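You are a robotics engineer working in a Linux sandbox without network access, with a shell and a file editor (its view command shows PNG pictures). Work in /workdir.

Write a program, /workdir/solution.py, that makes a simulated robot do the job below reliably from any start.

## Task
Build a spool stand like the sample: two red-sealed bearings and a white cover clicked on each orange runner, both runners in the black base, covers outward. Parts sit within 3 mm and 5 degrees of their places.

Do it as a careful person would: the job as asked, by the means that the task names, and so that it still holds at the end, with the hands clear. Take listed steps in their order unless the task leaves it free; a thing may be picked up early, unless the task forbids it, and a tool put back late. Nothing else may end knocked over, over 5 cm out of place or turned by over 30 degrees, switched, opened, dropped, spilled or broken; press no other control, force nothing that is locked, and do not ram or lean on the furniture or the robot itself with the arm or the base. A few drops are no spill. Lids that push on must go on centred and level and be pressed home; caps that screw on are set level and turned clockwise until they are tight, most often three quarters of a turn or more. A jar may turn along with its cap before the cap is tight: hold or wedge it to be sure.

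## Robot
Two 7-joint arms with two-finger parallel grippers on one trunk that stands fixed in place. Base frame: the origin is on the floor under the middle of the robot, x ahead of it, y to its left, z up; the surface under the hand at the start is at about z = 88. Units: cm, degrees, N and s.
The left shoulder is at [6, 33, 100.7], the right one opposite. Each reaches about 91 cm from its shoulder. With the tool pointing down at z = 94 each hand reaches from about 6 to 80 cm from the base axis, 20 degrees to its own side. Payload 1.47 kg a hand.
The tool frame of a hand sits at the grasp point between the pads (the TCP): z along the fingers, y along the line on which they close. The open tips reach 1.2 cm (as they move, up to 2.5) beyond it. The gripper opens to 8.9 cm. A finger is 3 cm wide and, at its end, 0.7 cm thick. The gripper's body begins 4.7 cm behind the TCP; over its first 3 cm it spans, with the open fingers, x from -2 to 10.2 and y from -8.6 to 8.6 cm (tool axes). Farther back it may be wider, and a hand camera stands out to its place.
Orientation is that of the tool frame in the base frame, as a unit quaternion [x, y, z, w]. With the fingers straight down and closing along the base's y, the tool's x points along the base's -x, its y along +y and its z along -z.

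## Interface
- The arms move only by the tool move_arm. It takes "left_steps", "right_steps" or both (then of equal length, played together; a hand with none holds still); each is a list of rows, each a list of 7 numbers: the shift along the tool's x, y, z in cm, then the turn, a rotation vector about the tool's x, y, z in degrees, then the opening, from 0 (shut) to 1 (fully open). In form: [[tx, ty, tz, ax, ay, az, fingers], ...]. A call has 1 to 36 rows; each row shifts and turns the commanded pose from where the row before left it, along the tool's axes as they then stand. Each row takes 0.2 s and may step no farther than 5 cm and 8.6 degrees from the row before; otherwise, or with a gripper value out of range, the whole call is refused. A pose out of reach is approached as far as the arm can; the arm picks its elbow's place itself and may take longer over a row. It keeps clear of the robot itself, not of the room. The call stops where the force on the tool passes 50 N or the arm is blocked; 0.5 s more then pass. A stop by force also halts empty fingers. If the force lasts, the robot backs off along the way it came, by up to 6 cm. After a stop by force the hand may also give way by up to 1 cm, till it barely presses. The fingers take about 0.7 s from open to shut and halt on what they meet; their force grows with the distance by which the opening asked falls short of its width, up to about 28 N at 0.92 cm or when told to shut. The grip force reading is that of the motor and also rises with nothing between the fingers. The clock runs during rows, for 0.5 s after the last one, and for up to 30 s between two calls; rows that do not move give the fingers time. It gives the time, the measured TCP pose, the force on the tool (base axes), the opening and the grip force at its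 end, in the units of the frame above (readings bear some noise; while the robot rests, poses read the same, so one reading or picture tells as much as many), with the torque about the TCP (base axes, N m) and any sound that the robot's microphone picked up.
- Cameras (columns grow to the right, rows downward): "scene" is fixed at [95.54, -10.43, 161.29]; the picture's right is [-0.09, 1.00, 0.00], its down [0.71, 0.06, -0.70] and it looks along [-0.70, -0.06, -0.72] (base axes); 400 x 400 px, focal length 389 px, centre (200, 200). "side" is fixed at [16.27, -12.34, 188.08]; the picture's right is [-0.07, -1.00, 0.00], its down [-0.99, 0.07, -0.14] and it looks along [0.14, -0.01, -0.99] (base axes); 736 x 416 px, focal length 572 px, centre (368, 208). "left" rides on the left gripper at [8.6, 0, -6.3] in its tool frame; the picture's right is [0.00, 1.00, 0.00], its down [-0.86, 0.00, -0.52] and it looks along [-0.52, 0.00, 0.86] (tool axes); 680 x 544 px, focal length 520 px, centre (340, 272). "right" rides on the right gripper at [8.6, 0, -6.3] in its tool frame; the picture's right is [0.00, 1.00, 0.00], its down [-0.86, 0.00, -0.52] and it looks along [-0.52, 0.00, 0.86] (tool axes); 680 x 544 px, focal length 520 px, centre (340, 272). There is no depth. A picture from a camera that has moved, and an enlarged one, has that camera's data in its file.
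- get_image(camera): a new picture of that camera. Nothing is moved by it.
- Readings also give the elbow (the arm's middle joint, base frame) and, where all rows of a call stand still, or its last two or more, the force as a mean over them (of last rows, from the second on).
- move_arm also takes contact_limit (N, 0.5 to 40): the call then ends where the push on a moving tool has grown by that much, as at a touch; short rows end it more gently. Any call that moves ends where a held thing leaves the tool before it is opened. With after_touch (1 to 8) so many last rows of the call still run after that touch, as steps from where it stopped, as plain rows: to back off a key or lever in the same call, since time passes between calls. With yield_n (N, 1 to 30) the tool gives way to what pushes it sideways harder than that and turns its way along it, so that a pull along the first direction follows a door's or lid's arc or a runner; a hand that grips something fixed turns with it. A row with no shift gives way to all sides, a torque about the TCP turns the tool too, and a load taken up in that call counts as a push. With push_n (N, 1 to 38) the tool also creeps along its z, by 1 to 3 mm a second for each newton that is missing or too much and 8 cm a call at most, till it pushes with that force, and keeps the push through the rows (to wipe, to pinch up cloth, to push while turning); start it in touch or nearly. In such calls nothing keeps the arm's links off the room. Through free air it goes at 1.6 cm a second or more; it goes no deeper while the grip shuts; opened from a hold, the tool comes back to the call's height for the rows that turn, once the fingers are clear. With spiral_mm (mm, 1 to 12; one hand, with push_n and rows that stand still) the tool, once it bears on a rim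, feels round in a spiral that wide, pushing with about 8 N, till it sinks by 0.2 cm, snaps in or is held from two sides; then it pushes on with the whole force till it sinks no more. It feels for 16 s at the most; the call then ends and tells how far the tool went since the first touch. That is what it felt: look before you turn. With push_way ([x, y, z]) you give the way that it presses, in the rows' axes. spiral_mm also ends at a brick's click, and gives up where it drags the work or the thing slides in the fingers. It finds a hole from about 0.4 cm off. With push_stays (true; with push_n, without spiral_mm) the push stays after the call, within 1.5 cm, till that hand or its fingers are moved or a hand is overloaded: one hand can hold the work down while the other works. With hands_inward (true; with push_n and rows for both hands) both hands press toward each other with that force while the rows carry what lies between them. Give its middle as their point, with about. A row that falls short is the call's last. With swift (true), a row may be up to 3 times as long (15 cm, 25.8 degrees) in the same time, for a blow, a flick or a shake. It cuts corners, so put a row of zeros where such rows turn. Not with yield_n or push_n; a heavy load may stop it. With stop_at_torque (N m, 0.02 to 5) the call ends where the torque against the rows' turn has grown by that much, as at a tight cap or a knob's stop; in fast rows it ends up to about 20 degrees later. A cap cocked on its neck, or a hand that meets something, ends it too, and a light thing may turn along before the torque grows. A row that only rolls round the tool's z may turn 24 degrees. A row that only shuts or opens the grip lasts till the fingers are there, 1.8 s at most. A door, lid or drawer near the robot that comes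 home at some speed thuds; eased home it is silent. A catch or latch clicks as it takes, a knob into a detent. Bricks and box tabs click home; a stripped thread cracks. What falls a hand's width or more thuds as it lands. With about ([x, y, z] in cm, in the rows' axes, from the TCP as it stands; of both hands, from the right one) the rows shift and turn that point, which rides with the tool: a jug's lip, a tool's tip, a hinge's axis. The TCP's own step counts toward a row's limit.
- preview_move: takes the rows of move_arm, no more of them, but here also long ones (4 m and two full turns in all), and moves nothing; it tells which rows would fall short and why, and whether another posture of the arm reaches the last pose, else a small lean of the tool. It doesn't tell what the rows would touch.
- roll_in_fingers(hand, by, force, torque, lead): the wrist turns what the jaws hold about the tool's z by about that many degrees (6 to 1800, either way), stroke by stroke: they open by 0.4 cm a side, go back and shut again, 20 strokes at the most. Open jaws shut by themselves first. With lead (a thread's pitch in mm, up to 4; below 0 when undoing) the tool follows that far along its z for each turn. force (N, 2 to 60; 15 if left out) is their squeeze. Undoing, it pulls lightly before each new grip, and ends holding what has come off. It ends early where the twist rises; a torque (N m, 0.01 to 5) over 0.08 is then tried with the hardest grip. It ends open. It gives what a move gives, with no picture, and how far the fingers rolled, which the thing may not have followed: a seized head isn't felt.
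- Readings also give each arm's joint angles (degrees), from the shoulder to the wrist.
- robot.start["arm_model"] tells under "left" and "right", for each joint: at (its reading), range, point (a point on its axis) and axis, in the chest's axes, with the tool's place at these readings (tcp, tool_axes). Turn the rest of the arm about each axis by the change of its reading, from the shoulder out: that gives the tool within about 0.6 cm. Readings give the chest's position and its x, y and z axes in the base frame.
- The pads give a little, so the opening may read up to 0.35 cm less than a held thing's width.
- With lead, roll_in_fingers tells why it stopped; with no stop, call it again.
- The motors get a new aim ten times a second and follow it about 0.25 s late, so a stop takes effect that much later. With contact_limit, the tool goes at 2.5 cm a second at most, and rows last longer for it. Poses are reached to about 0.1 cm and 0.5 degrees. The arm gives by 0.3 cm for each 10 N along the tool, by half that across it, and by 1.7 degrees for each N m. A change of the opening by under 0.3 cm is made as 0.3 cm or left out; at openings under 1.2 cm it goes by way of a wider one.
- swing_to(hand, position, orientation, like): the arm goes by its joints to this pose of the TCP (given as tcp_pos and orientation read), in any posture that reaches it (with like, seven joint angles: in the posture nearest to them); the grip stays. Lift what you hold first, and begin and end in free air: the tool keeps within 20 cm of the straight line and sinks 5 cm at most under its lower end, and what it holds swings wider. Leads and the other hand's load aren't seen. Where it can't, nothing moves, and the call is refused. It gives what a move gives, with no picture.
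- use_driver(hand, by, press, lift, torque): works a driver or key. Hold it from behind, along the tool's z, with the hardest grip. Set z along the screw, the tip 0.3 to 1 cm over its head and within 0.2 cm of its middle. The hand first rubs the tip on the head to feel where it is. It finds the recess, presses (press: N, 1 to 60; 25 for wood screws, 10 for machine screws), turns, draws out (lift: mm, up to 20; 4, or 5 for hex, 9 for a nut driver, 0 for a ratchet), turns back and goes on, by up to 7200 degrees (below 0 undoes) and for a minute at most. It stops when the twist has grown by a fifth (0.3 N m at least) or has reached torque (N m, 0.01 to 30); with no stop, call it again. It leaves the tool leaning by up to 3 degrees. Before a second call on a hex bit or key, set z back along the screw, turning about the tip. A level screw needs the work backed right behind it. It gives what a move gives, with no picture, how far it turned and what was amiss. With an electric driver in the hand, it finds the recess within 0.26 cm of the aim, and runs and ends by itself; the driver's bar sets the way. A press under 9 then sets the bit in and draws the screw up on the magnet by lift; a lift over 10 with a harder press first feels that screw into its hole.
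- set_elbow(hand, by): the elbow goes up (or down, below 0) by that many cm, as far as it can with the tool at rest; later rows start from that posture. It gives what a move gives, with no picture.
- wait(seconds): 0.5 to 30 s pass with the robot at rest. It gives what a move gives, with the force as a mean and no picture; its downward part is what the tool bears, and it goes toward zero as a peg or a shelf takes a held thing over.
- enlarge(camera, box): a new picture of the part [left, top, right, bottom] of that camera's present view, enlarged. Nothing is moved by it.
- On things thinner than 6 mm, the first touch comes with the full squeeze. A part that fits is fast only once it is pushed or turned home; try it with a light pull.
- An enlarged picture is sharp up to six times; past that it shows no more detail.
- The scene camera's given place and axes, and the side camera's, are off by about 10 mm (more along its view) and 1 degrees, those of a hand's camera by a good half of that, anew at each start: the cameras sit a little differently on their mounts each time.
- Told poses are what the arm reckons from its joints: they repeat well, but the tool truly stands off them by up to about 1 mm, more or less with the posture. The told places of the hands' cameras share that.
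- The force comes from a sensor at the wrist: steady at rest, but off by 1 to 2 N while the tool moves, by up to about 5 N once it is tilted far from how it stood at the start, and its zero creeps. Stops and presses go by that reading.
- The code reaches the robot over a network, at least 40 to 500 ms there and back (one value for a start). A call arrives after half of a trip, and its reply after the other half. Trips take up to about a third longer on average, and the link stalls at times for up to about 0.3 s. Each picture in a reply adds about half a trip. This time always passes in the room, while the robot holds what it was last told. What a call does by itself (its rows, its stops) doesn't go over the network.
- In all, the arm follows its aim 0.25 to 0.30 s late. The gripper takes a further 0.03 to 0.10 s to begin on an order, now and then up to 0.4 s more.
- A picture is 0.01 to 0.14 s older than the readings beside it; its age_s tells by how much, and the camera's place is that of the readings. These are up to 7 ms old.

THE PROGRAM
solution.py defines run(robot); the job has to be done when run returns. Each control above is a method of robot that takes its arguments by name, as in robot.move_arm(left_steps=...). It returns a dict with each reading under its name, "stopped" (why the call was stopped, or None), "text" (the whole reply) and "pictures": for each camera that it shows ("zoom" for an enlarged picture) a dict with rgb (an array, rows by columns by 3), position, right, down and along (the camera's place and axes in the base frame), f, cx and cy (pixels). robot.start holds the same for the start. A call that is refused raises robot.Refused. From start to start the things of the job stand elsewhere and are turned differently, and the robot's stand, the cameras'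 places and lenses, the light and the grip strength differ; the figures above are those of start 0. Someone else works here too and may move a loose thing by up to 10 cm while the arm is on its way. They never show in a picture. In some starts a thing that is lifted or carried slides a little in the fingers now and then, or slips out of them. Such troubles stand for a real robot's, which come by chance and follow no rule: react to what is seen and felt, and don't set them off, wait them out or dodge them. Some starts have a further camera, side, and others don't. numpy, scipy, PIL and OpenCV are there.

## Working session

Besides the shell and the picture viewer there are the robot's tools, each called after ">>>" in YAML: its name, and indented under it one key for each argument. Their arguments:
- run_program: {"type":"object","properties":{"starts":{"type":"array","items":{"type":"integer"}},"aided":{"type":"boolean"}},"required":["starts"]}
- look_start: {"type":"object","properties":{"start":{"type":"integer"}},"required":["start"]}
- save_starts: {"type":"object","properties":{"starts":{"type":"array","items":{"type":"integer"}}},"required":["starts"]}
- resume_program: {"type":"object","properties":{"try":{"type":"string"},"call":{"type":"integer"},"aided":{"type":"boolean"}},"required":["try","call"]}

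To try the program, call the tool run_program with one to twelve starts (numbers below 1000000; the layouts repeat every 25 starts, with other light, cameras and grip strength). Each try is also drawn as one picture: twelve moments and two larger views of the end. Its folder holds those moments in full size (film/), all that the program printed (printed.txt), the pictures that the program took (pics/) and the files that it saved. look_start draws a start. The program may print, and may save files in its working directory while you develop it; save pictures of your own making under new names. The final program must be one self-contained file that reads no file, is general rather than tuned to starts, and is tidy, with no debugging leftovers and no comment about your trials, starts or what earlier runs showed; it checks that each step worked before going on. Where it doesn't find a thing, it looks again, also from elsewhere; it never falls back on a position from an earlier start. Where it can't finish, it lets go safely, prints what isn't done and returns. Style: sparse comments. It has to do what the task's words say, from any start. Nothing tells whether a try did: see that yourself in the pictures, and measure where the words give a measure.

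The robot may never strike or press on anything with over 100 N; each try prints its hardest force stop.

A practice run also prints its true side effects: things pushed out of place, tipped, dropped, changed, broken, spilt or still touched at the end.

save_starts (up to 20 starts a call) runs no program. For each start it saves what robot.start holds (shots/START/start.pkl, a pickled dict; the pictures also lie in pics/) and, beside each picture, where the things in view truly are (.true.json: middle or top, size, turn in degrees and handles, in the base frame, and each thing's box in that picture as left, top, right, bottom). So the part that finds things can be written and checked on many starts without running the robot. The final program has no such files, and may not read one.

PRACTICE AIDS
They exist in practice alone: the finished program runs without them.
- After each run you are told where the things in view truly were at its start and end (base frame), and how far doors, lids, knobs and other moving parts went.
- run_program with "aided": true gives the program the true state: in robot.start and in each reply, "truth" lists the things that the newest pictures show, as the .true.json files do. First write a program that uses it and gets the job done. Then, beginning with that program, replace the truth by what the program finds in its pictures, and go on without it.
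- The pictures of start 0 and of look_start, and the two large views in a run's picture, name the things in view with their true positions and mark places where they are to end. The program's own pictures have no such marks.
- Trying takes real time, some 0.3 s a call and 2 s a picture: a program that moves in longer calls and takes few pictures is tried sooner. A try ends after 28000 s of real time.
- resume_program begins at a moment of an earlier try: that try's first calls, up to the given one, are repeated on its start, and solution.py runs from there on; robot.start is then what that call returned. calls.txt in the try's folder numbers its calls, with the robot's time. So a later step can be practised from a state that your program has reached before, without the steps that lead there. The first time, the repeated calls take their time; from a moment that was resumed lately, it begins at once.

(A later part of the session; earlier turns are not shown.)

View /workdir/v/m1.png

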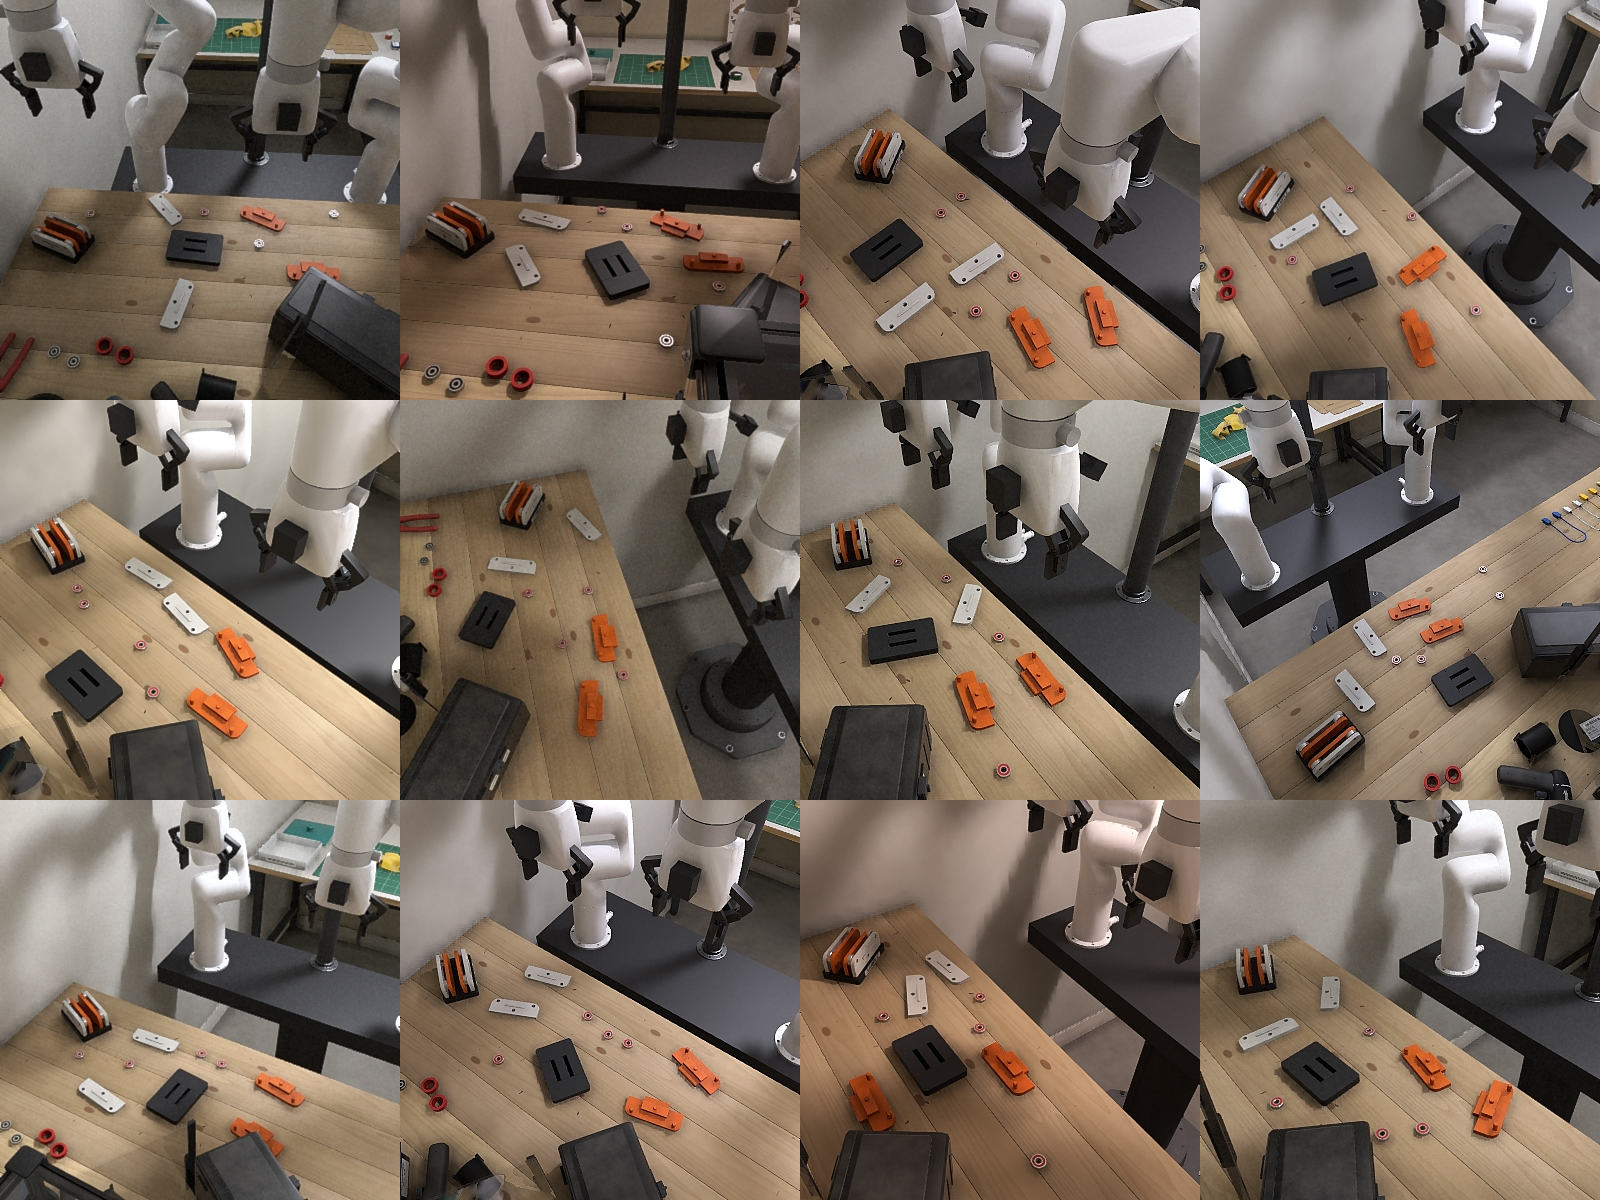

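```bash
cd /workdir; cat > lib0.py <<'E'
import numpy as np, pickle
from scipy.spatial.transform import Rotation as Rot
def pose(r,h): return np.array(r[h+'_tcp_pos'],float), Rot.from_quat(r[h+'_orientation']).as_matrix()
DOWN=np.diag([-1.,1,-1])
def Rz(a): return Rot.from_euler('z',a,degrees=True).as_matrix()
def Ry(a): return Rot.from_euler('y',a,degrees=True).as_matrix()
def Rx(a): return Rot.from_euler('x',a,degrees=True).as_matrix()
class B:
    def __init__(s,robot): s.robot=robot; s.r=robot.start; s.g={'left':1,'right':1}
    def rows(s,h,p,R,step=4,ang=8):
        p0,R0=pose(s.r,h); p=np.array(p,float)
        rv=Rot.from_matrix(R0.T@R).as_rotvec(degrees=True)
        n=int(max(1,np.ceil(np.linalg.norm(p-p0)/step),np.ceil(np.linalg.norm(rv)/ang)))
        out=[]
        for i in range(n):
            Ri=R0@Rot.from_rotvec(rv*i/n,degrees=True).as_matrix()
            out.append([*map(float,Ri.T@(p-p0)/n),*map(float,rv/n),s.g[h]])
        return out
    def go(s,h,p,R,step=4,**k):
        rows=s.rows(h,p,R,step)
        for i in range(0,len(rows),36):
            s.r=s.robot.move_arm(**{h+'_steps':rows[i:i+36]},**k)
        q,Q=pose(s.r,h)
        print('go',h,np.round(p,2),'err',np.round(q-p,2),np.round(Rot.from_matrix(R.T@Q).as_rotvec(degrees=True),2),s.r['stopped'],s.r['time'],s.r[h+'_wrist_force'],list(s.r['pictures']))
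        return s.r
    def grip(s,h,w):
        s.g[h]=w/8.9
        s.r=s.robot.move_arm(**{h+'_steps':[[0,0,0,0,0,0,s.g[h]]]})
        print('grip',h,w,s.r[h+'_grip_width'],s.r[h+'_gripper_force'],s.r[h+'_wrist_force'],s.r[h+'_tcp_pos'],s.r['time'])
    def aim(s,h,target,dist,yaw,tilt):
        # camera looks at target; tilt 0 = straight down
        R=Rz(yaw)@Ry(-tilt+31.2)@DOWN
        along=R@np.array([-.518,0,.855])
        p=np.array(target)-dist*along-R@np.array([8.6,0,-6.3])
        return s.go(h,p,R)
    def zoom(s,h,box):
        return s.robot.enlarge(camera=h,box=box)
E
cat lib0.py > solution.py; cat >> solution.py <<'E'
def run(robot):
    b=B(robot)
    r=b.aim('left',[29.6,-.4,89],24,-26,0); print(r['text'])
    z=b.zoom('left',[200,160,480,384]); print(z['text'],{k:v for k,v in z['pictures']['zoom'].items() if k!='rgb'},z['pictures']['zoom']['rgb'].shape)
    b.aim('left',[29.6,-.4,89],24,-26,50); b.zoom('left',[200,160,480,384])
    b.aim('left',[29.6,-.4,89],24,-116,50); b.zoom('left',[200,160,480,384])
    b.go('left',[35,25,115],DOWN)
    b.aim('right',[40.7,-47,92],24,-20,0); b.zoom('right',[180,144,500,400])
    b.aim('right',[40.7,-47,92],24,-20,60); b.zoom('right',[180,144,500,400])
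    b.aim('right',[40.7,-47,92],30,-65,30)
    b.aim('right',[40.7,-47,92],24,-110,60); b.zoom('right',[180,144,500,400])
    b.aim('right',[40.3,-16.2,89.5],24,-4,0); b.zoom('right',[180,144,500,400])
    b.aim('right',[28.6,-24.6,88.5],24,-49,0); b.zoom('right',[200,160,480,384])
    b.aim('right',[28.6,-24.6,88.5],24,41,50); b.zoom('right',[200,160,480,384])
    print(b.r.get('truth'))
    print(robot.preview_move(right_steps=[[0,0,0,0,0,0,1],[-80,0,0,0,0,0,1]]))
E
```

```text
(no output)
```

>>> run_program:
  starts: [0]
  aided: true

```text
start 0: the program ran to its end; ended at 29 s after 21 calls; force stops 1, the hardest at 50 N; side effects: none; picture: runs/003_start0/film.png
truly, at the start (base frame, cm): stand base middle [40.3, -16.2, 88.7], turned 86.0 degrees; runner middle [29.6, -0.4, 89.1], turned -116.0 degrees; red-sealed bearing middle [31.6, -43.3, 88.3], turned 8.0 degrees; red-sealed bearing middle [27.3, 17.2, 88.3], turned 62.0 degrees; runner middle [44.8, 10.0, 89.1], turned -91.0 degrees; red-sealed bearing middle [37.9, -1.5, 88.3], turned -121.0 degrees; red-sealed bearing middle [29.1, -14.8, 88.3], turned 55.0 degrees; runner cover middle [28.6, -24.6, 88.5], turned 41.0 degrees; runner cover middle [54.6, -18.4, 88.5], turned -14.0 degrees; spares case latch middle [55.6, 17.0, 96.5], slid to 0.0 (shut 0.0, open 2.6); spares case lid middle [61.6, 12.7, 97.7], turned to -0.0 degrees (shut 0.0, open 96.0); sample stand middle [40.7, -47.0, 90.8], turned -110.0 degrees; spares case middle [61.4, 12.9, 92.4], turned -125.0 degrees; printer door middle [74.3, -2.1, 105.3], turned to 57.1 degrees (shut 0.0, open 100.0); black fan duct middle [71.6, -9.7, 90.2], turned -99.0 degrees; printed pulley middle [64.5, -31.2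, 88.5], turned -90.0 degrees
truly, at the end (base frame, cm): stand base middle [40.3, -16.2, 88.7], turned 86.0 degrees; runner middle [29.6, -0.4, 89.1], turned -116.0 degrees; red-sealed bearing middle [31.6, -43.3, 88.3], turned 8.0 degrees; red-sealed bearing middle [27.3, 17.2, 88.3], turned 62.0 degrees; runner middle [44.8, 10.0, 89.1], turned -91.0 degrees; red-sealed bearing middle [37.9, -1.5, 88.3], turned -121.0 degrees; red-sealed bearing middle [29.1, -14.8, 88.3], turned 55.0 degrees; runner cover middle [28.5, -24.2, 88.5], turned 41.0 degrees; runner cover middle [54.6, -18.4, 88.5], turned -14.0 degrees; sample stand middle [40.7, -47.0, 90.8], turned -110.0 degrees; spares case latch middle [55.6, 17.0, 96.5], slid to 0.0 (shut 0.0, open 2.6); spares case lid middle [61.6, 12.7, 97.7], turned to -0.0 degrees (shut 0.0, open 96.0); spares case middle [61.4, 12.9, 92.4], turned -125.0 degrees; steel parts dish middle [63.5, 36.5, 90.1], turned -90.0 degrees; printed pulley middle [64.5, -31.2, 88.5], turned -90.0 degrees; printed pulley middle [66.0, -27.0, 88.5], turned -90.0 degrees
truly, parts that move: spares case latch slides from 0 (shut) to 26 (open) mm: 0 at the start, 0 to 0 on the way, 0 at the end; spares case lid turns from 0 (shut) to 96 (open) degrees: -0 at the start, -0 to -0 on the way, -0 at the end; printer door turns from 0 (shut) to 100 (open) degrees: 57.1 at the start, 57.1 to 57.1 on the way, 57.1 at the end
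the last pose from here)', 'right hand would fall short': 'row 2 (row 2: the arm is stretched; short by 26.6 cm and 0.0 degrees; no clear posture reaches the last pose from here)', 'truth': [{'name': 'stand base', 'centre': [40.3, -16.2, 88.7], 'size': [12.4, 8.0, 1.5], 'yaw': 86.0, 'tilt': 0, 'foot_top_z': [88.0, 89.5]}, {'name': 'runner', 'centre': [29.6, -0.4, 89.1], 'size': [11.2, 4.8, 2.2], 'yaw': -116.0, 'tilt': 0, 'foot_top_z': [88.0, 90.2]}, {'name': 'red-sealed bearing', 'centre': [31.6, -43.3, 88.3], 'size': [2.2, 2.2, 0.7], 'yaw': 8.0, 'tilt': 0, 'foot_top_z': [88.0, 88.7]}, {'name': 'red-sealed bearing', 'centre': [27.3, 17.2, 88.3], 'size': [2.2, 2.2, 0.7], 'yaw': 62.0, 'tilt': 0, 'foot_top_z': [88.0, 88.7]}, {'name': 'runner', 'centre': [44.8, 10.0, 89.1], 'size': [11.2, 4.8, 2.2], 'yaw': -91.0, 'tilt': 0, 'foot_top_z': [88.0, 90.2]}, {'name': 'red-sealed bearing', 'centre': [37.9, -1.5, 88.3], 'size': [2.2, 2.2, 0.7], 'yaw': -121.0, 'tilt': 0, 'foot_top_z': [88.0, 88.7]}, {'name': 'red-sealed bearing', 'centre': [29.1, -14.8, 88.3], 'size': [2.2, 2.2, 0.7], 'yaw': 55.0, 'tilt': 0, 'foot_top_z': [88.0, 88.7]}, {'name': 'runner cover', 'centre': [28.5, -24.2, 88.5], 'size': [11.2, 3.7, 1.1], 'yaw': 41.0, 'tilt': 0, 'foot_top_z': [88.0, 89.1]}, {'name': 'runner cover', 'centre': [54.6, -18.4, 88.5], 'size': [11.2, 3.7, 1.1], 'yaw': -14.0, 'tilt': 0, 'foot_top_z': [88.0, 89.1]}, {'name': 'sample stand', 'centre': [40.7, -47.0, 90.8], 'size': [12.4, 8.0, 5.5], 'yaw': -110.0, 'tilt': 0, 'foot_top_z': [88.0, 93.5]}, {'name': 'spares case latch', 'centre': [55.6, 17.0, 96.5], 'handles': [[55.2, 17.3, 96.5]], 'moves': 'slides', 'axis': [-0.58, -0.82, 0.0], 'now': 0.0, 'shut_open': [0.0, 2.6]}, {'name': 'spares case lid', 'centre': [61.6, 12.7, 97.7], 'handles': [[59.3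, 21.7, 97.4]], 'moves': 'turns', 'axis': [0.58, 0.82, 0.0], 'pivot': [67.1, 8.9, 96.8], 'now': -0.0, 'shut_open': [0.0, 96.0]}, {'name': 'spares case', 'centre': [61.4, 12.9, 92.4], 'size': [23.0, 13.4, 8.8], 'yaw': -125.0, 'tilt': 0, 'foot_top_z': [88.0, 96.8]}, {'name': 'steel parts dish', 'centre': [63.5, 36.5, 90.1], 'size': [15.0, 14.6, 4.2], 'yaw': -90.0, 'tilt': 0, 'foot_top_z': [88.0, 92.2]}, {'name': 'printed pulley', 'centre': [64.5, -31.2, 88.5], 'size': [3.2, 3.2, 1.1], 'yaw': -90.0, 'tilt': 0, 'foot_top_z': [88.0, 89.1]}, {'name': 'printed pulley', 'centre': [66.0, -27.0, 88.5], 'size': [3.2, 3.2, 1.1], 'yaw': -90.0, 'tilt': 0, 'foot_top_z': [88.0, 89.1]}], 'pictures': {}}
```

```bash
cd /workdir/runs/003_start0; ls . pics | tr '\n' ' '; cut -c1-260 printed.txt | head -60; cut -c1-150 calls.txt | head -5
```

```text
.: calls.txt film film.png pics printed.txt solution.py  pics: 000_left.json 000_left.png 000_right.json 000_right.png 000_scene.json 000_scene.png 000_side.json 000_side.png 002_zoom.json 002_zoom.png 004_zoom.json 004_zoom.png 007_zoom.json 007_zoom.png 011_zoom.json 011_zoom.png 013_zoom.json 013_zoom.png 017_zoom.json 017_zoom.png 019_zoom.json 019_zoom.png 022_zoom.json 022_zoom.png 024_zoom.json 024_zoom.png go left [ 33.27  -2.19 103.15] err [ 0.03 -0.03  0.08] [ 0.27 -0.18 -0.02] None 1.9 [0.7, 0.2, 0.4] []
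time: 1.9
left_tcp_pos: [33.3, -2.22, 103.23]
left_orientation: [0.216, 0.939, 0.058, -0.261]
left_wrist_force: [0.7, 0.2, 0.4]
left_wrist_torque: [-0.02, 0.06, 0.04]
left_grip_width: 8.87
left_gripper_force: 0.2
left_joint angles: [37.6, 19.1, 10.5, 81.8, 8.5, 108.0, -157.0]
left_elbow: [16.9, 23.39, 126.71]
right_tcp_pos: [36.51, -39.44, 122.5]
right_orientation: [0.0, 1.0, 0.0, 0.001]
right_wrist_force: [0.2, 0.0, 0.0]
right_wrist_torque: [0.0, 0.03, 0.0]
right_grip_width: 8.87
right_gripper_force: 0.0
right_joint angles: [-69.3, -32.0, 33.0, 95.4, 18.0, 111.2, 146.3]
right_elbow: [4.49, -21.01, 127.91]
left joints allow a turn about the tool's z of: [20.0, -340.0]
chest position: [0.01, 0.0, 100.68]
chest axes: [[1.0, 0.0, 0.0], [0.0, 1.0, 0.0], [0.0, 0.0, 1.0]]
2.43 times; it has an f, cx and cy of its own {'position': array([ 29.52,  -0.39, 112.91]), 'right': array([ 0.4369,  0.8995, -0.0032]), 'down': array([ 0.8995, -0.4369,  0.0017]), 'along': array([ 2.0e-04, -3.6e-03, -1.0e+00]), 'f': 1263.2, 'cx': 340.0, 'cy':
go left [ 22.22   3.2  101.23] err [-0.01  0.07 -0.1 ] [-0.19  0.05  0.05] None 4.0 [0.2, -0.2, -0.2] []
go left [ 33.2    6.98 101.23] err [-2.11 -0.72  0.19] [-6.760e+00 -1.000e-02 -1.715e+01] stopped in row 11 (left hand): the arm was blocked (forearm on something outside); the commanded pose is now the measured one 7.0 [0.1, -0.3, 0.1] []
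go left [ 35  25 115] err [-0.1   0.07  0.12] [ 0.11  0.23 -0.23] None 10.3 [0.1, 0.1, 0.0] []
go right [ 44.54 -48.4  106.15] err [-0.29  0.32  0.46] [ 0.48 -0.79 -0.18] stopped in row 6 (right hand): the force on the tool passed its limit at 50 N (the readings are from after the stop); the commanded pose is now the measured one 13.1 [-0.2, 0.1, 0.2] [
go right [ 31.11 -43.51 102.62] err [-0.06  0.05  0.07] [-0.23 -0.21 -0.2 ] None 15.5 [-0.2, 0.0, -0.1] []
go right [ 37.94 -41.08 111.49] err [ 0.06 -0.05  0.03] [0.19 0.17 0.25] None 17.6 [0.0, 0.1, 0.2] []
go right [ 44.19 -37.41 102.62] err [-3.78 -2.24  5.86] [ -7.    16.76 -26.13] stopped in row 5 (right hand): the arm was blocked (upper arm on something outside); the commanded pose is now the measured one 19.1 [0.0, -0.1, -0.9] []
go right [ 44.38 -16.49 103.65] err [0.02 0.04 0.  ] [ 0.16  0.02 -0.39] None 22.6 [0.1, 0.2, 0.1] []
go right [ 31.28 -27.69 102.65] err [-0.08  0.06 -0.02] [-0.27 -0.05  0.65] None 24.6 [0.5, -0.1, 0.1] []
go right [ 22.4  -29.99 100.73] err [0.64 0.13 0.15] [-0.47  2.33  5.32] None 28.5 [0.1, 0.1, 0.0] []
[{'name': 'stand base', 'centre': [40.3, -16.2, 88.7], 'size': [12.4, 8.0, 1.5], 'yaw': 86.0, 'tilt': 0, 'foot_top_z': [88.0, 89.5]}, {'name': 'runner', 'centre': [29.6, -0.4, 89.1], 'size': [11.2, 4.8, 2.2], 'yaw': -116.0, 'tilt': 0, 'foot_top_z': [88.0, 90.2
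{'stopped': None, 'text': 'right hand would fall short: row 2 (row 2: the arm is stretched; short by 26.6 cm and 0.0 degrees; no clear posture reaches the last pose from here)', 'right hand would fall short': 'row 2 (row 2: the arm is stretched; short by 26.6 
1 1.9 s move_arm
2 1.9 s enlarge
3 4.0 s move_arm
4 4.1 s enlarge
5 7.0 s move_arm
```

```bash
cd /workdir; cat > mont.py <<'E'
import cv2,sys,numpy as np
# mont.py out cols scale files...
out,cols,sc=sys.argv[1],int(sys.argv[2]),float(sys.argv[3])
ims=[cv2.imread(f) for f in sys.argv[4:]]
h=max(i.shape[0] for i in ims);w=max(i.shape[1] for i in ims)
res=[]
for f,i in zip(sys.argv[4:],ims):
    c=np.zeros((h,w,3),np.uint8);c[:i.shape[0],:i.shape[1]]=i
    c=cv2.resize(c,None,fx=sc,fy=sc,interpolation=cv2.INTER_AREA)
    cv2.putText(c,f.split('/')[-1][:-4],(3,12),0,.4,(0,255,255),1);res.append(c)
while len(res)%cols: res.append(np.zeros_like(res[0]))
cv2.imwrite(out,np.vstack([np.hstack(res[i:i+cols]) for i in range(0,len(res),cols)]))
E
P=runs/003_start0/pics; python3 mont.py v/m.png 3 0.85 $P/0*_zoom.png
```

```text
(no output)
```

View /workdir/v/m.png

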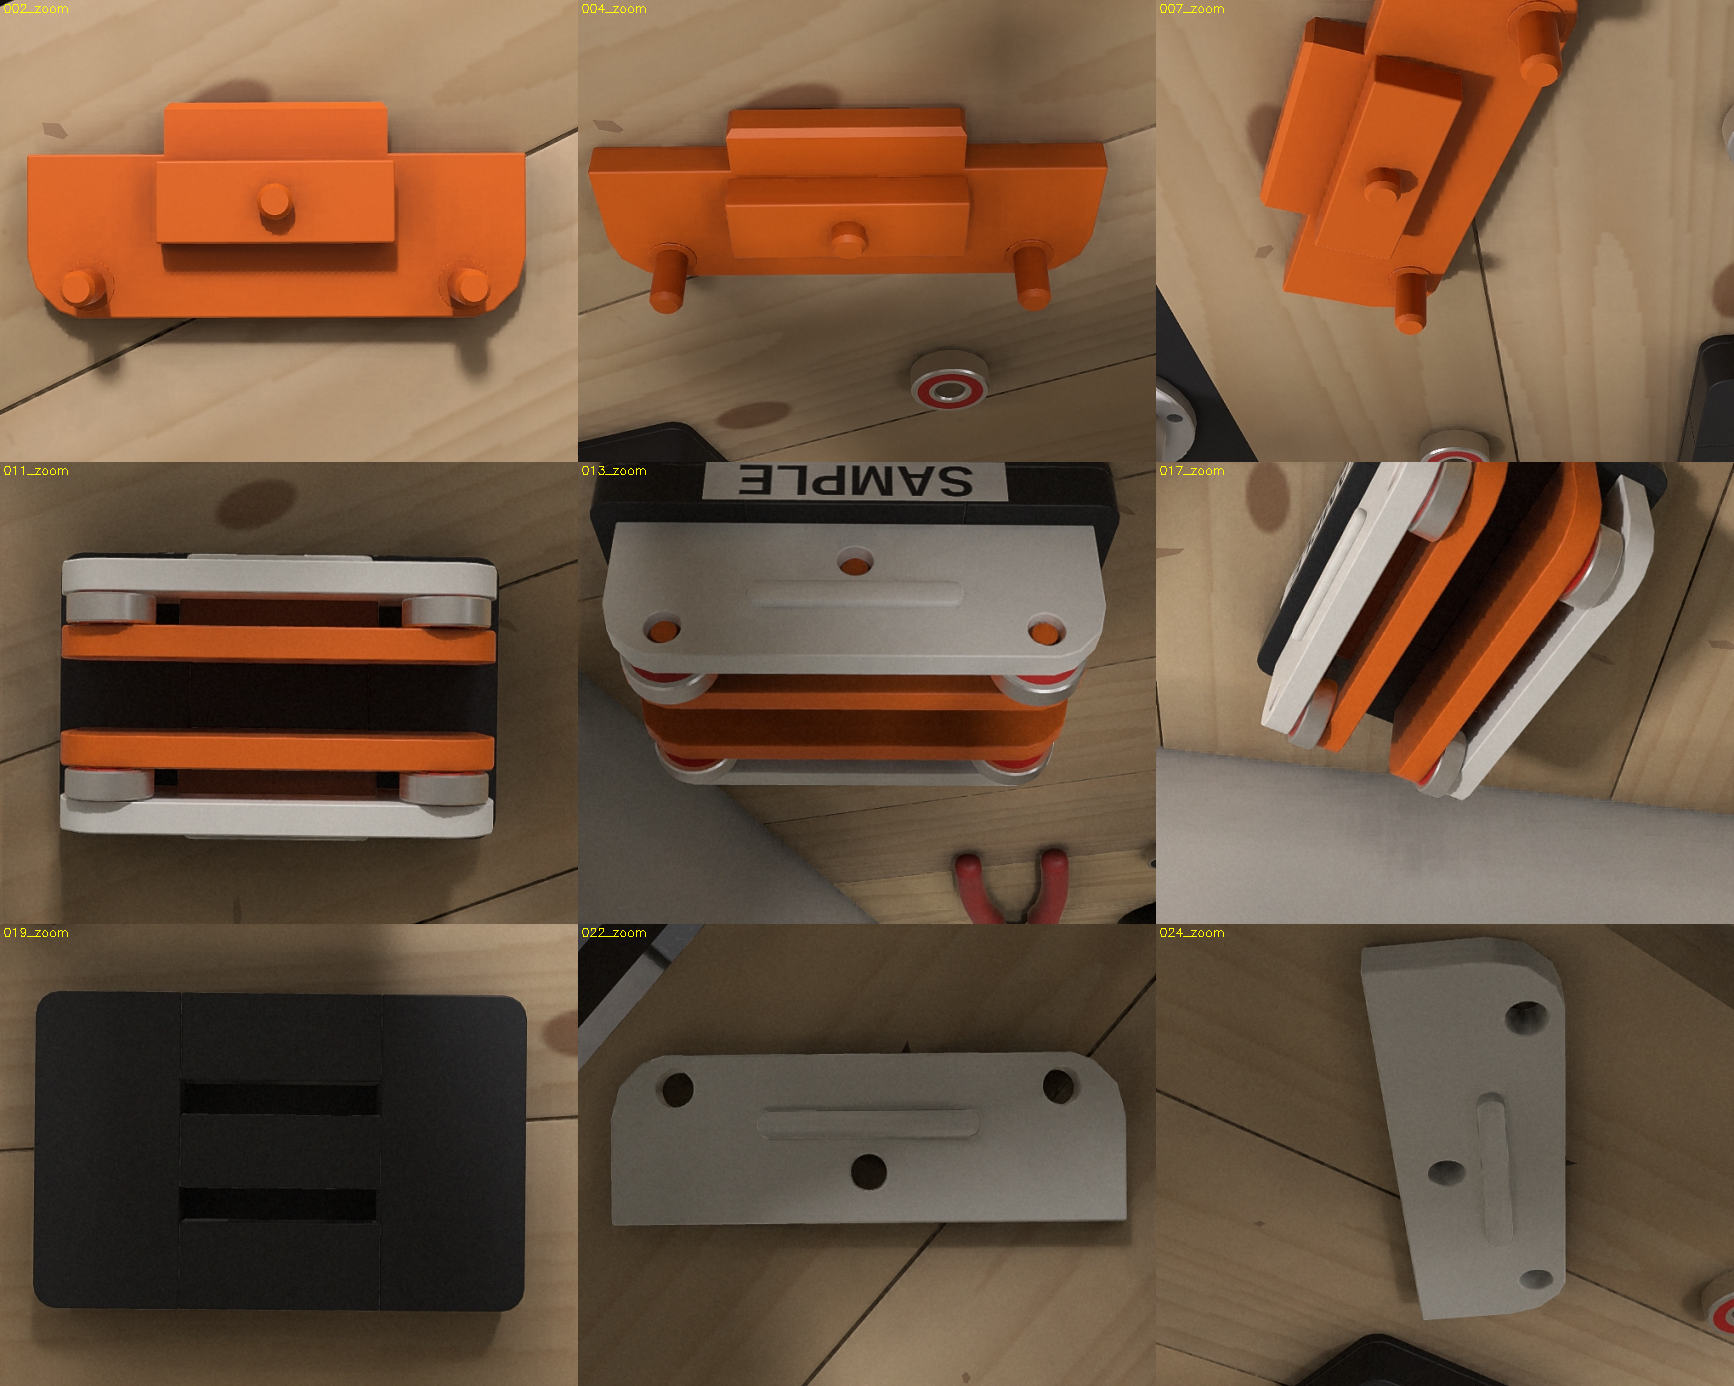

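View /workdir/runs/003_start0/film.png

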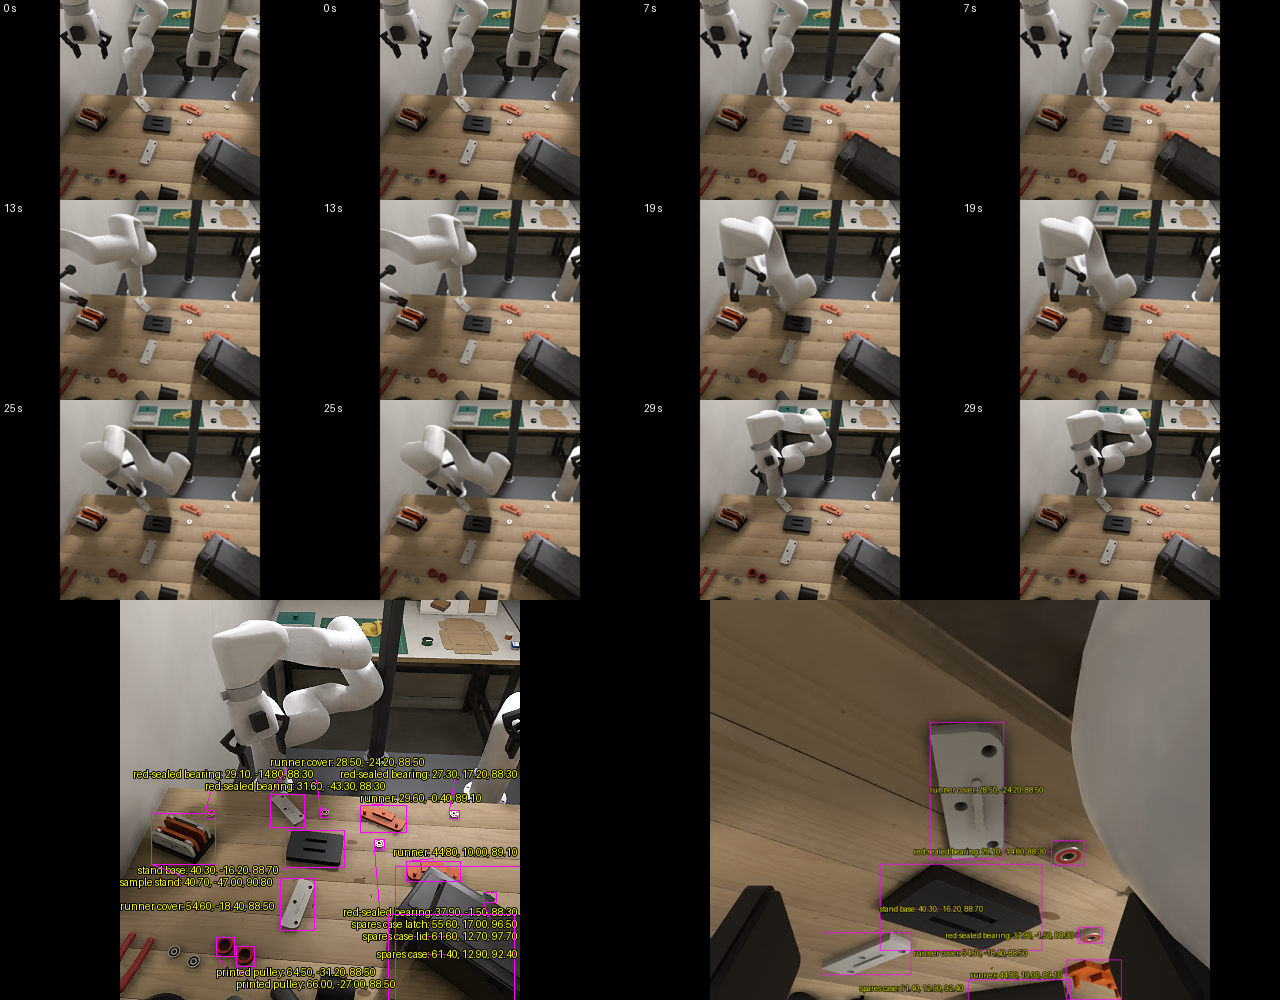

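```bash
cd /workdir
cat > lib1.py <<'E'
import numpy as np, pickle
from scipy.spatial.transform import Rotation as Rot
DOWN=np.diag([-1.,1,-1])
def Rz(a): return Rot.from_euler('z',a,degrees=True).as_matrix()
def Ry(a): return Rot.from_euler('y',a,degrees=True).as_matrix()
def Rx(a): return Rot.from_euler('x',a,degrees=True).as_matrix()
def frame(R=None,p=(0,0,0)):
    T=np.eye(4)
    if R is not None: T[:3,:3]=R
    T[:3,3]=p
    return T
inv=np.linalg.inv
def wrap(a): return (a+180)%360-180
def tip_reach(w): return np.sqrt(5.5**2-(w/2-0.9)**2)-3.0
class Chain:
    def __init__(s,start,h):
        m=start['arm_model'][h]; s.h=h
        C=np.array(start['chest axes']).T; c=np.array(start['chest position'])
        s.at=np.array(m['at']); s.lim=np.array(m['range'])
        s.pt=np.array(m['point'])@C.T+c; s.ax=np.array(m['axis'])@C.T
        s.ax/=np.linalg.norm(s.ax,axis=1)[:,None]
        s.K=np.array([np.cross(np.eye(3),a) for a in s.ax]); s.K2=s.K@s.K
        s.T0=frame(C@np.array(m['tool_axes']).T,C@m['tcp']+c)
    def fk(s,q):
        a=np.radians(q-s.at)[:,None,None]
        Rs=np.eye(3)+np.sin(a)*s.K+(1-np.cos(a))*s.K2
        R=np.eye(3);t=np.zeros(3);P=[];A=[]
        for Ri,p,ax in zip(Rs,s.pt,s.ax):
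            P.append(R@p+t);A.append(R@ax)
            t=t+R@(p-Ri@p);R=R@Ri
        return frame(R,t)@s.T0,np.array(P),np.array(A)
    def ik(s,T):
        d=T[:3,3]-24*T[:3,2]-s.pt[0]
        az=np.degrees(np.arctan2(d[1],d[0]))
        q=np.array([az*s.ax[0,2],15,0,70,0,55,0.])
        F,P,A=s.fk(q)
        q[6]=np.degrees(np.arctan2(np.cross(F[:3,0],T[:3,0])@A[6]+np.cross(F[:3,1],T[:3,1])@A[6],F[:3,0]@T[:3,0]+F[:3,1]@T[:3,1]))
        for i in range(60):
            F,P,A=s.fk(q)
            e=np.r_[T[:3,3]-F[:3,3],30*Rot.from_matrix(T[:3,:3]@F[:3,:3].T).as_rotvec()]
            if np.linalg.norm(e)<.02:
                q[6]=wrap(q[6]);return q
            J=np.vstack([np.cross(A,F[:3,3]-P).T,30*A.T]);J[:,2]=0
            dq=np.degrees(J.T@np.linalg.solve(J@J.T+.5*np.eye(6),e))
            q=q+dq*min(1,20/np.abs(dq).max())
        return None
class B:
    def __init__(s,robot):
        s.robot=robot; s.r=robot.start; s.g={'left':1,'right':1}; s.n=0
        s.ch={h:Chain(robot.start,h) for h in s.g}; s.shots=[]
    def T(s,h): return frame(Rot.from_quat(s.r[h+'_orientation']).as_matrix(),s.r[h+'_tcp_pos'])
    def log(s,tag,h,T=None):
        r=s.r; F=s.T(h); e=''
        if T is not None: e=f"err {np.round(F[:3,3]-T[:3,3],2)} {np.round(Rot.from_matrix(T[:3,:3].T@F[:3,:3]).as_rotvec(degrees=True),2)}"
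        extra={k:v for k,v in r.items() if not k.startswith(('left_','right_','chest','left joints','right joints')) and k not in('text','pictures','truth','time','stopped')}
        print(f"{r['time']} {tag} {h[0]} {r[h+'_tcp_pos']} {e} F{r[h+'_wrist_force']} w{r[h+'_grip_width']} g{r[h+'_gripper_force']}",np.round(r[h+'_joint angles']).astype(int) if tag=='swing' else '',r['stopped'] or '',extra or '')
    def go(s,h,T,step=3,ang=6,still=0,**k):
        F=s.T(h);R0=F[:3,:3];d=T[:3,3]-F[:3,3]
        rv=Rot.from_matrix(R0.T@T[:3,:3]).as_rotvec(degrees=True)
        n=int(max(1,np.ceil(np.linalg.norm(d)/step),np.ceil(np.linalg.norm(rv)/ang)))
        rows=[[*map(float,(R0@Rot.from_rotvec(rv*i/n,degrees=True).as_matrix()).T@d/n),*map(float,rv/n),s.g[h]] for i in range(n)]+[[0]*6+[s.g[h]]]*still
        for i in range(0,len(rows),36):
            s.r=s.robot.move_arm(**{h+'_steps':rows[i:i+36]},**k)
        s.log('go',h,T)
    def swing(s,h,T):
        q=s.ch[h].ik(T); print('  ik',np.round(q))
        s.r=s.robot.swing_to(hand=h,position=T[:3,3].tolist(),orientation=Rot.from_matrix(T[:3,:3]).as_quat().tolist(),like=q.tolist())
        s.log('swing',h,T)
    def grip(s,h,w):
        s.g[h]=w/8.9
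        s.r=s.robot.move_arm(**{h+'_steps':[[0,0,0,0,0,0,s.g[h]]]}); s.log(f'grip {w}',h)
    def push(s,h,n,rows=8,**k):
        s.r=s.robot.move_arm(**{h+'_steps':[[0,0,0,0,0,0,s.g[h]]]*rows},push_n=n,**k); s.log(f'push {n}',h)
    def pic(s,h,tag=''):
        r=s.robot.get_image(camera=h)
        s.shots.append(dict(h=h,tag=tag,pic=r['pictures'][h],T={k:s.T(k) for k in s.g},w={k:s.r[k+'_grip_width'] for k in s.g},truth=r.get('truth')))
        pickle.dump(s.shots,open('shots.pkl','wb'))
        return r
    def tr(s,name,near):
        t=[t for t in s.r['truth'] if t['name']==name]
        if t:
            t=min(t,key=lambda t:np.linalg.norm(np.array(t['centre'][:2])-near[:2]));print('   truth',t['name'],t['centre'],t['yaw'],t['tilt'],t['foot_top_z'])
def up(T,d): return frame(p=(0,0,d))@T
np.set_printoptions(suppress=True)
E
cat > t.py <<'E'
from lib1 import *
d=pickle.load(open('shots/0/start.pkl','rb'))
ch={h:Chain(d,h) for h in('left','right')}
print(ch['left'].fk(np.array([37.6, 19.1, 10.5, 81.8, 8.5, 108.0, -157.0]))[0][:3,3])
for x in (35,45,55):
 for e in(1,-1):
  for lean in (0,20):
    s=.7071
    Rr=np.array([[-1,0,0],[0,-s,s],[0,s,s]]).T
    O=frame(Rr,(x,0,96))
    RA=Ry(e*lean)@(Rz(180) if e>0 else np.eye(3))@DOWN
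    A=O@frame(RA,(4.2*e,2,2.6))
    zB=np.array([0,-1,0.]);xB=np.array([-e,0,0.])
    Bt=O@frame(np.array([xB,np.cross(zB,xB),zB]).T,(-.8*e,5,1.2))
    print(x,e,lean,np.round(ch['left'].ik(A)),np.round(ch['right'].ik(Bt)))
for r in (20,25,66,68,69,70,71): print(r,ch['right'].ik(frame(Rz(180)@DOWN,(6+r,-33,90.6))),ch['right'].ik(frame(Rz(180)@DOWN,(6+r,-33,98))))
E
python3 t.py
```

```text
[ 33.29161991  -2.23748648 103.2377858 ]
35 1 0 [  41.  -30.    0.  153.   57.   39. -179.] [ 31. -24.   0. 146.  56.  47.  -5.]
35 1 20 [  59.  -36.    0.  165.   48.    4. -159.] [ 31. -24.   0. 146.  56.  47.  -5.]
35 -1 0 [ 32. -15.   0. 139.  58.  45.  -8.] [ 33. -28.   0. 149.  55.  46. 177.]
35 -1 20 [ 24.  -1.   0. 124.  52.  72.  -8.] [ 33. -28.   0. 149.  55.  46. 177.]
45 1 0 [ 30. -12.   0. 137.  58.  46. 172.] [ 23.  -6.   0. 128.  55.  52. -10.]
45 1 20 [ 45. -19.   0. 147.  71.  14. 168.] [ 23.  -6.   0. 128.  55.  52. -10.]
45 -1 0 [ 24.   2.   0. 121.  56.  51. -10.] [ 24.  -9.   0. 131.  55.  52. 170.]
45 -1 20 [ 19.  16.   0. 102.  49.  78.  -8.] [ 24.  -9.   0. 131.  55.  52. 170.]
55 1 0 [ 23.   5.   0. 118.  55.  52. 170.] [ 18.  11.   0. 108.  53.  58. -10.]
55 1 20 [ 34.  -3.   0. 131.  70.  23. 162.] [ 18.  11.   0. 108.  53.  58. -10.]
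55 -1 0 [19. 19.  0. 99. 52. 58. -9.] [ 19.   8.   0. 111.  53.  57. 170.]
55 -1 20 [15. 36.  0. 72. 47. 87. -3.] [ 19.   8.   0. 111.  53.  57. 170.]
20 [ -0.0004212  -58.83865002   0.         169.8807281   -0.00088666
  68.9561382   -0.00094941] [  0.00052535 -59.63116744   0.         158.05936593  -0.00067766
  81.57021391  -0.00080274]
25 [  0.00064465 -42.99939484   0.         163.01152915  -0.00215761
  59.98602842   0.00062189] [  0.00154811 -46.56688982   0.         152.5254654   -0.00152993
  74.03969417   0.00038846]
66 [ 0.00672124 41.8975068   0.         66.91497148 -0.00205746 71.18482172
  0.0003559 ] [ 0.00718603 41.89402244  0.         54.82122111 -0.00187788 83.28171971
 -0.0002057 ]
68 [ 0.00702766 48.00952607  0.         56.54567102 -0.00166725 75.43955283
 -0.00010002] [ 0.00756011 51.31302694  0.         38.63436299 -0.00141169 90.04914826
 -0.00085338]
69 [ 0.00719523 51.77029801  0.         50.02748021 -0.00142891 78.1934491
 -0.00037093] None
70 [ 0.00739283 56.85460838  0.         41.04124243 -0.00111168 82.0993625
 -0.00071957] None
71 None None
```

```bash
cd /workdir; cat lib1.py > solution.py; cat >> solution.py <<'E'
def run(robot):
    b=B(robot); h='left'
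    b.swing('right',frame(Rz(180)@DOWN,(35,-30,110)))
    b.swing(h,frame(Rz(150)@DOWN,(34,8,100)))
    for w in (8.9,4,2.2,0):
        b.grip(h,w)
        b.go(h,frame(Rz(170)@DOWN,(32,6,88.6+tip_reach(w))))
        b.pic(h,'fingers')
        b.go(h,frame(Rz(170)@DOWN,(32,6,87.5+tip_reach(w))),step=.08,contact_limit=3)
        b.go(h,frame(Rz(170)@DOWN,(32,6,93)))
    Ru=frame(Rz(-108),(45.4,13.3,88))@frame(p=(0,-1.3,0))
    for bp,sx in(((39.1,2.9),1),((49.3,2.9),-1)):
        P=Ru@frame(Rz(180+sx*25)@DOWN,(sx*4.2,2.9,.85+2.65))
        G=frame(P[:3,:3],(*bp,90.65))
        b.grip(h,3.4)
        b.go(h,up(G,6)); b.pic(h,'bearing')
        b.go(h,G); b.grip(h,0); b.go(h,up(G,5)); b.pic(h,'held bearing')
        b.go(h,up(P,5)); b.pic(h,'over'); b.go(h,up(P,1.7)); b.go(h,up(P,1.7));b.pic(h,'over')
        b.go(h,up(P,-.3),step=.15,contact_limit=6); b.pic(h,'in');b.tr('red-sealed bearing',P[:3,3])
        b.push(h,20,spiral_mm=3)
        b.grip(h,3.2); b.go(h,up(P,6)); b.pic(h,'done');b.tr('red-sealed bearing',P[:3,3]);b.tr('runner',P[:3,3])
    C=frame(Rz(-7),(42.4,-3.9,88))@frame(p=(0,-1.85,0))
    g=frame(Rz(180)@DOWN,(0,1.85,2.55))
    b.grip(h,5); b.go(h,up(C@g,8)); b.pic(h,'cover'); b.go(h,C@g); b.grip(h,0); b.go(h,up(C@g,6)); b.pic(h,'held cover')
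    P=up(Ru@g,1.6)
    b.go(h,up(P,5)); b.pic(h,'over'); b.go(h,up(P,1)); b.go(h,up(P,1)); b.pic(h,'over')
    b.go(h,up(P,-.3),step=.15,contact_limit=6); b.pic(h,'in');b.tr('runner cover',P[:3,3])
    b.push(h,35,spiral_mm=3)
    b.grip(h,5); b.go(h,up(P,8)); b.pic(h,'done');b.tr('runner cover',P[:3,3]);b.tr('runner',P[:3,3])
E
```

```text
(no output)
```

>>> run_program:
  starts: [2]
  aided: true

```text
start 2: the program ran to its end; ended at 142 s after 76 calls; force stops 0; side effects: none; picture: runs/004_start2/film.png
truly, at the start (base frame, cm): stand base middle [53.0, -19.1, 88.7], turned -1.0 degrees; runner middle [33.6, 19.6, 89.1], turned -127.0 degrees; red-sealed bearing middle [33.7, -18.5, 88.3], turned 28.0 degrees; red-sealed bearing middle [49.3, 2.9, 88.3], turned 44.0 degrees; runner middle [45.4, 13.3, 89.1], turned -108.0 degrees; red-sealed bearing middle [39.6, -18.3, 88.3], turned 5.0 degrees; red-sealed bearing middle [39.1, 2.9, 88.3], turned 96.0 degrees; runner cover middle [42.4, -3.9, 88.5], turned -7.0 degrees; runner cover middle [57.8, -6.5, 88.5], turned -3.0 degrees; sample stand middle [39.6, -39.4, 90.8], turned -146.0 degrees; spares case latch middle [60.6, 22.0, 96.5], slid to 0.0 (shut 0.0, open 2.6); spares case lid middle [66.6, 17.7, 97.7], turned to -0.0 degrees (shut 0.0, open 96.0); spares case middle [66.4, 17.9, 92.4], turned -125.0 degrees; printer door middle [79.3, 2.9, 105.3], turned to 57.1 degrees (shut 0.0, open 100.0)
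truly, at the end (base frame, cm): stand base middle [53.0, -19.1, 88.7], turned -1.0 degrees; runner middle [33.6, 19.6, 89.1], turned -127.0 degrees; red-sealed bearing middle [33.7, -18.5, 88.3], turned 28.0 degrees; red-sealed bearing middle [48.3, 15.0, 89.1], turned -122.0 degrees; runner middle [45.5, 13.6, 89.1], turned -112.0 degrees; red-sealed bearing middle [39.6, -18.3, 88.3], turned 5.0 degrees; red-sealed bearing middle [45.5, 9.1, 89.2], turned 94.0 degrees; runner cover middle [46.3, 13.3, 90.6], turned -109.0 degrees; runner cover middle [57.8, -6.5, 88.5], turned -3.0 degrees; spares case latch middle [60.6, 22.0, 96.5], slid to 0.0 (shut 0.0, open 2.6); spares case lid middle [66.6, 17.7, 97.7], turned to -0.0 degrees (shut 0.0, open 96.0); sample stand middle [39.6, -39.4, 90.8], turned -146.0 degrees; spares case middle [66.4, 17.9, 92.4], turned -125.0 degrees; printer door middle [79.3, 2.9, 105.3], turned to 57.1 degrees (shut 0.0, open 100.0); black fan duct middle [76.6, -4.7, 90.2], turned -99.0 degrees; steel parts dish middle [68.5, 41.5, 90.1], turned -90.0 degrees
truly, parts that move: spares case latch slides from 0 (shut) to 26 (open) mm: 0 at the start, 0 to 0 on the way, 0 at the end; spares case lid turns from 0 (shut) to 96 (open) degrees: -0 at the start, -0 to -0 on the way, -0 at the end; printer door turns from 0 (shut) to 100 (open) degrees: 57.1 at the start, 57.1 to 57.1 on the way, 57.1 at the end
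 by as much as was asked; the commanded pose now lies on the row's line, as far along as the tool got {'stopped in row 7 (left hand)': "the force on the tool changed by as much as was asked; the commanded pose now lies on the row's line, as far along as the tool got"}
   truth red-sealed bearing [48.3, 16.7, 90.6] 44.0 1 [90.2, 90.9]
100.0 push 20 l [48.02, 16.7, 92.86]  F[-0.2, -2.7, 9.0] w2.15 g27.9   {'the left tool went since the first touch': [-0.33, -0.02, -0.01]}
101.4 grip 3.2 l [48.02, 16.73, 92.86]  F[0.1, 0.0, 0.0] w3.15 g0.0   
102.5 go l [48.01, 17.04, 96.88] err [-0.21  0.24 -0.62] [-0.9   0.36 -0.8 ] F[-0.1, 0.1, 0.1] w3.15 g0.0   
   truth red-sealed bearing [47.9, 15.0, 89.2] -119.0 180 [88.8, 89.5]
   truth runner [45.2, 13.5, 89.1] -109.0 0 [88.0, 90.2]
103.8 grip 5 l [48.05, 17.01, 96.91]  F[-0.2, 0.1, -0.1] w4.95 g0.0   
108.7 go l [42.4, -3.97, 98.46] err [ 0.   -0.07 -0.09] [ 0.11 -0.01  0.11] F[0.1, 0.1, 0.1] w4.95 g0.1   
110.2 go l [42.47, -3.83, 90.56] err [0.07 0.07 0.01] [0.   0.   0.22] F[-0.1, 0.1, 0.5] w4.95 g0.0   
111.2 grip 0 l [42.4, -3.86, 90.59]  F[-0.3, 0.1, 0.3] w3.67 g28.3   
112.5 go l [42.4, -3.9, 96.51] err [ 0.    0.   -0.04] [-0.11  0.12 -0.23] F[0.1, 0.0, -0.3] w3.67 g28.5   
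116.8 go l [45.88, 13.18, 97.18] err [-0.04  0.05  0.03] [ 0.12  0.23 -0.18] F[-0.1, 0.1, -0.2] w3.67 g27.9   
118.0 go l [45.9, 13.11, 93.21] err [-0.02 -0.02  0.06] [ 0.2  -0.28  0.3 ] F[-0.1, 0.0, -0.1] w3.67 g27.6   
118.9 go l [46.04, 13.17, 93.15] err [0.12 0.04 0.  ] [ 0.03  0.16 -0.27] F[0.0, -0.1, -0.1] w3.67 g28.4   
121.2 go l [46.01, 13.03, 92.8] err [ 0.09 -0.1   0.95] [ 0.03  0.16 -0.18] F[-0.1, 0.5, 0.6] w3.67 g27.7  stopped in row 7 (left hand): the force on the tool changed by as much as was asked; the commanded pose now lies on the row's line, as far along as the tool got {'stopped in row 7 (left hand)': "the force on the tool changed by as much as was asked; the commanded pose now lies on the row's line, as far along as the tool got"}
   truth runner cover [46.0, 13.1, 90.8] -108.0 0 [90.2, 91.3]
138.6 push 35 l [46.19, 13.26, 92.7]  F[-0.4, 0.9, 8.4] w3.67 g28.1   {'the left tool went since the first touch': [0.2, 0.22, -0.09]}
140.1 grip 5 l [46.18, 13.28, 92.7]  F[-0.2, 0.0, 0.2] w5.0 g0.1   
141.4 go l [45.72, 13.12, 99.63] err [-0.2  -0.01 -0.52] [-0.4  -0.43  0.14] F[0.1, -0.2, 0.2] w5.0 g0.0   
   truth runner cover [46.3, 13.3, 90.6] -109.0 6 [89.5, 91.6]
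   truth runner [45.5, 13.6, 89.1] -112.0 0 [88.0, 90.2]
```

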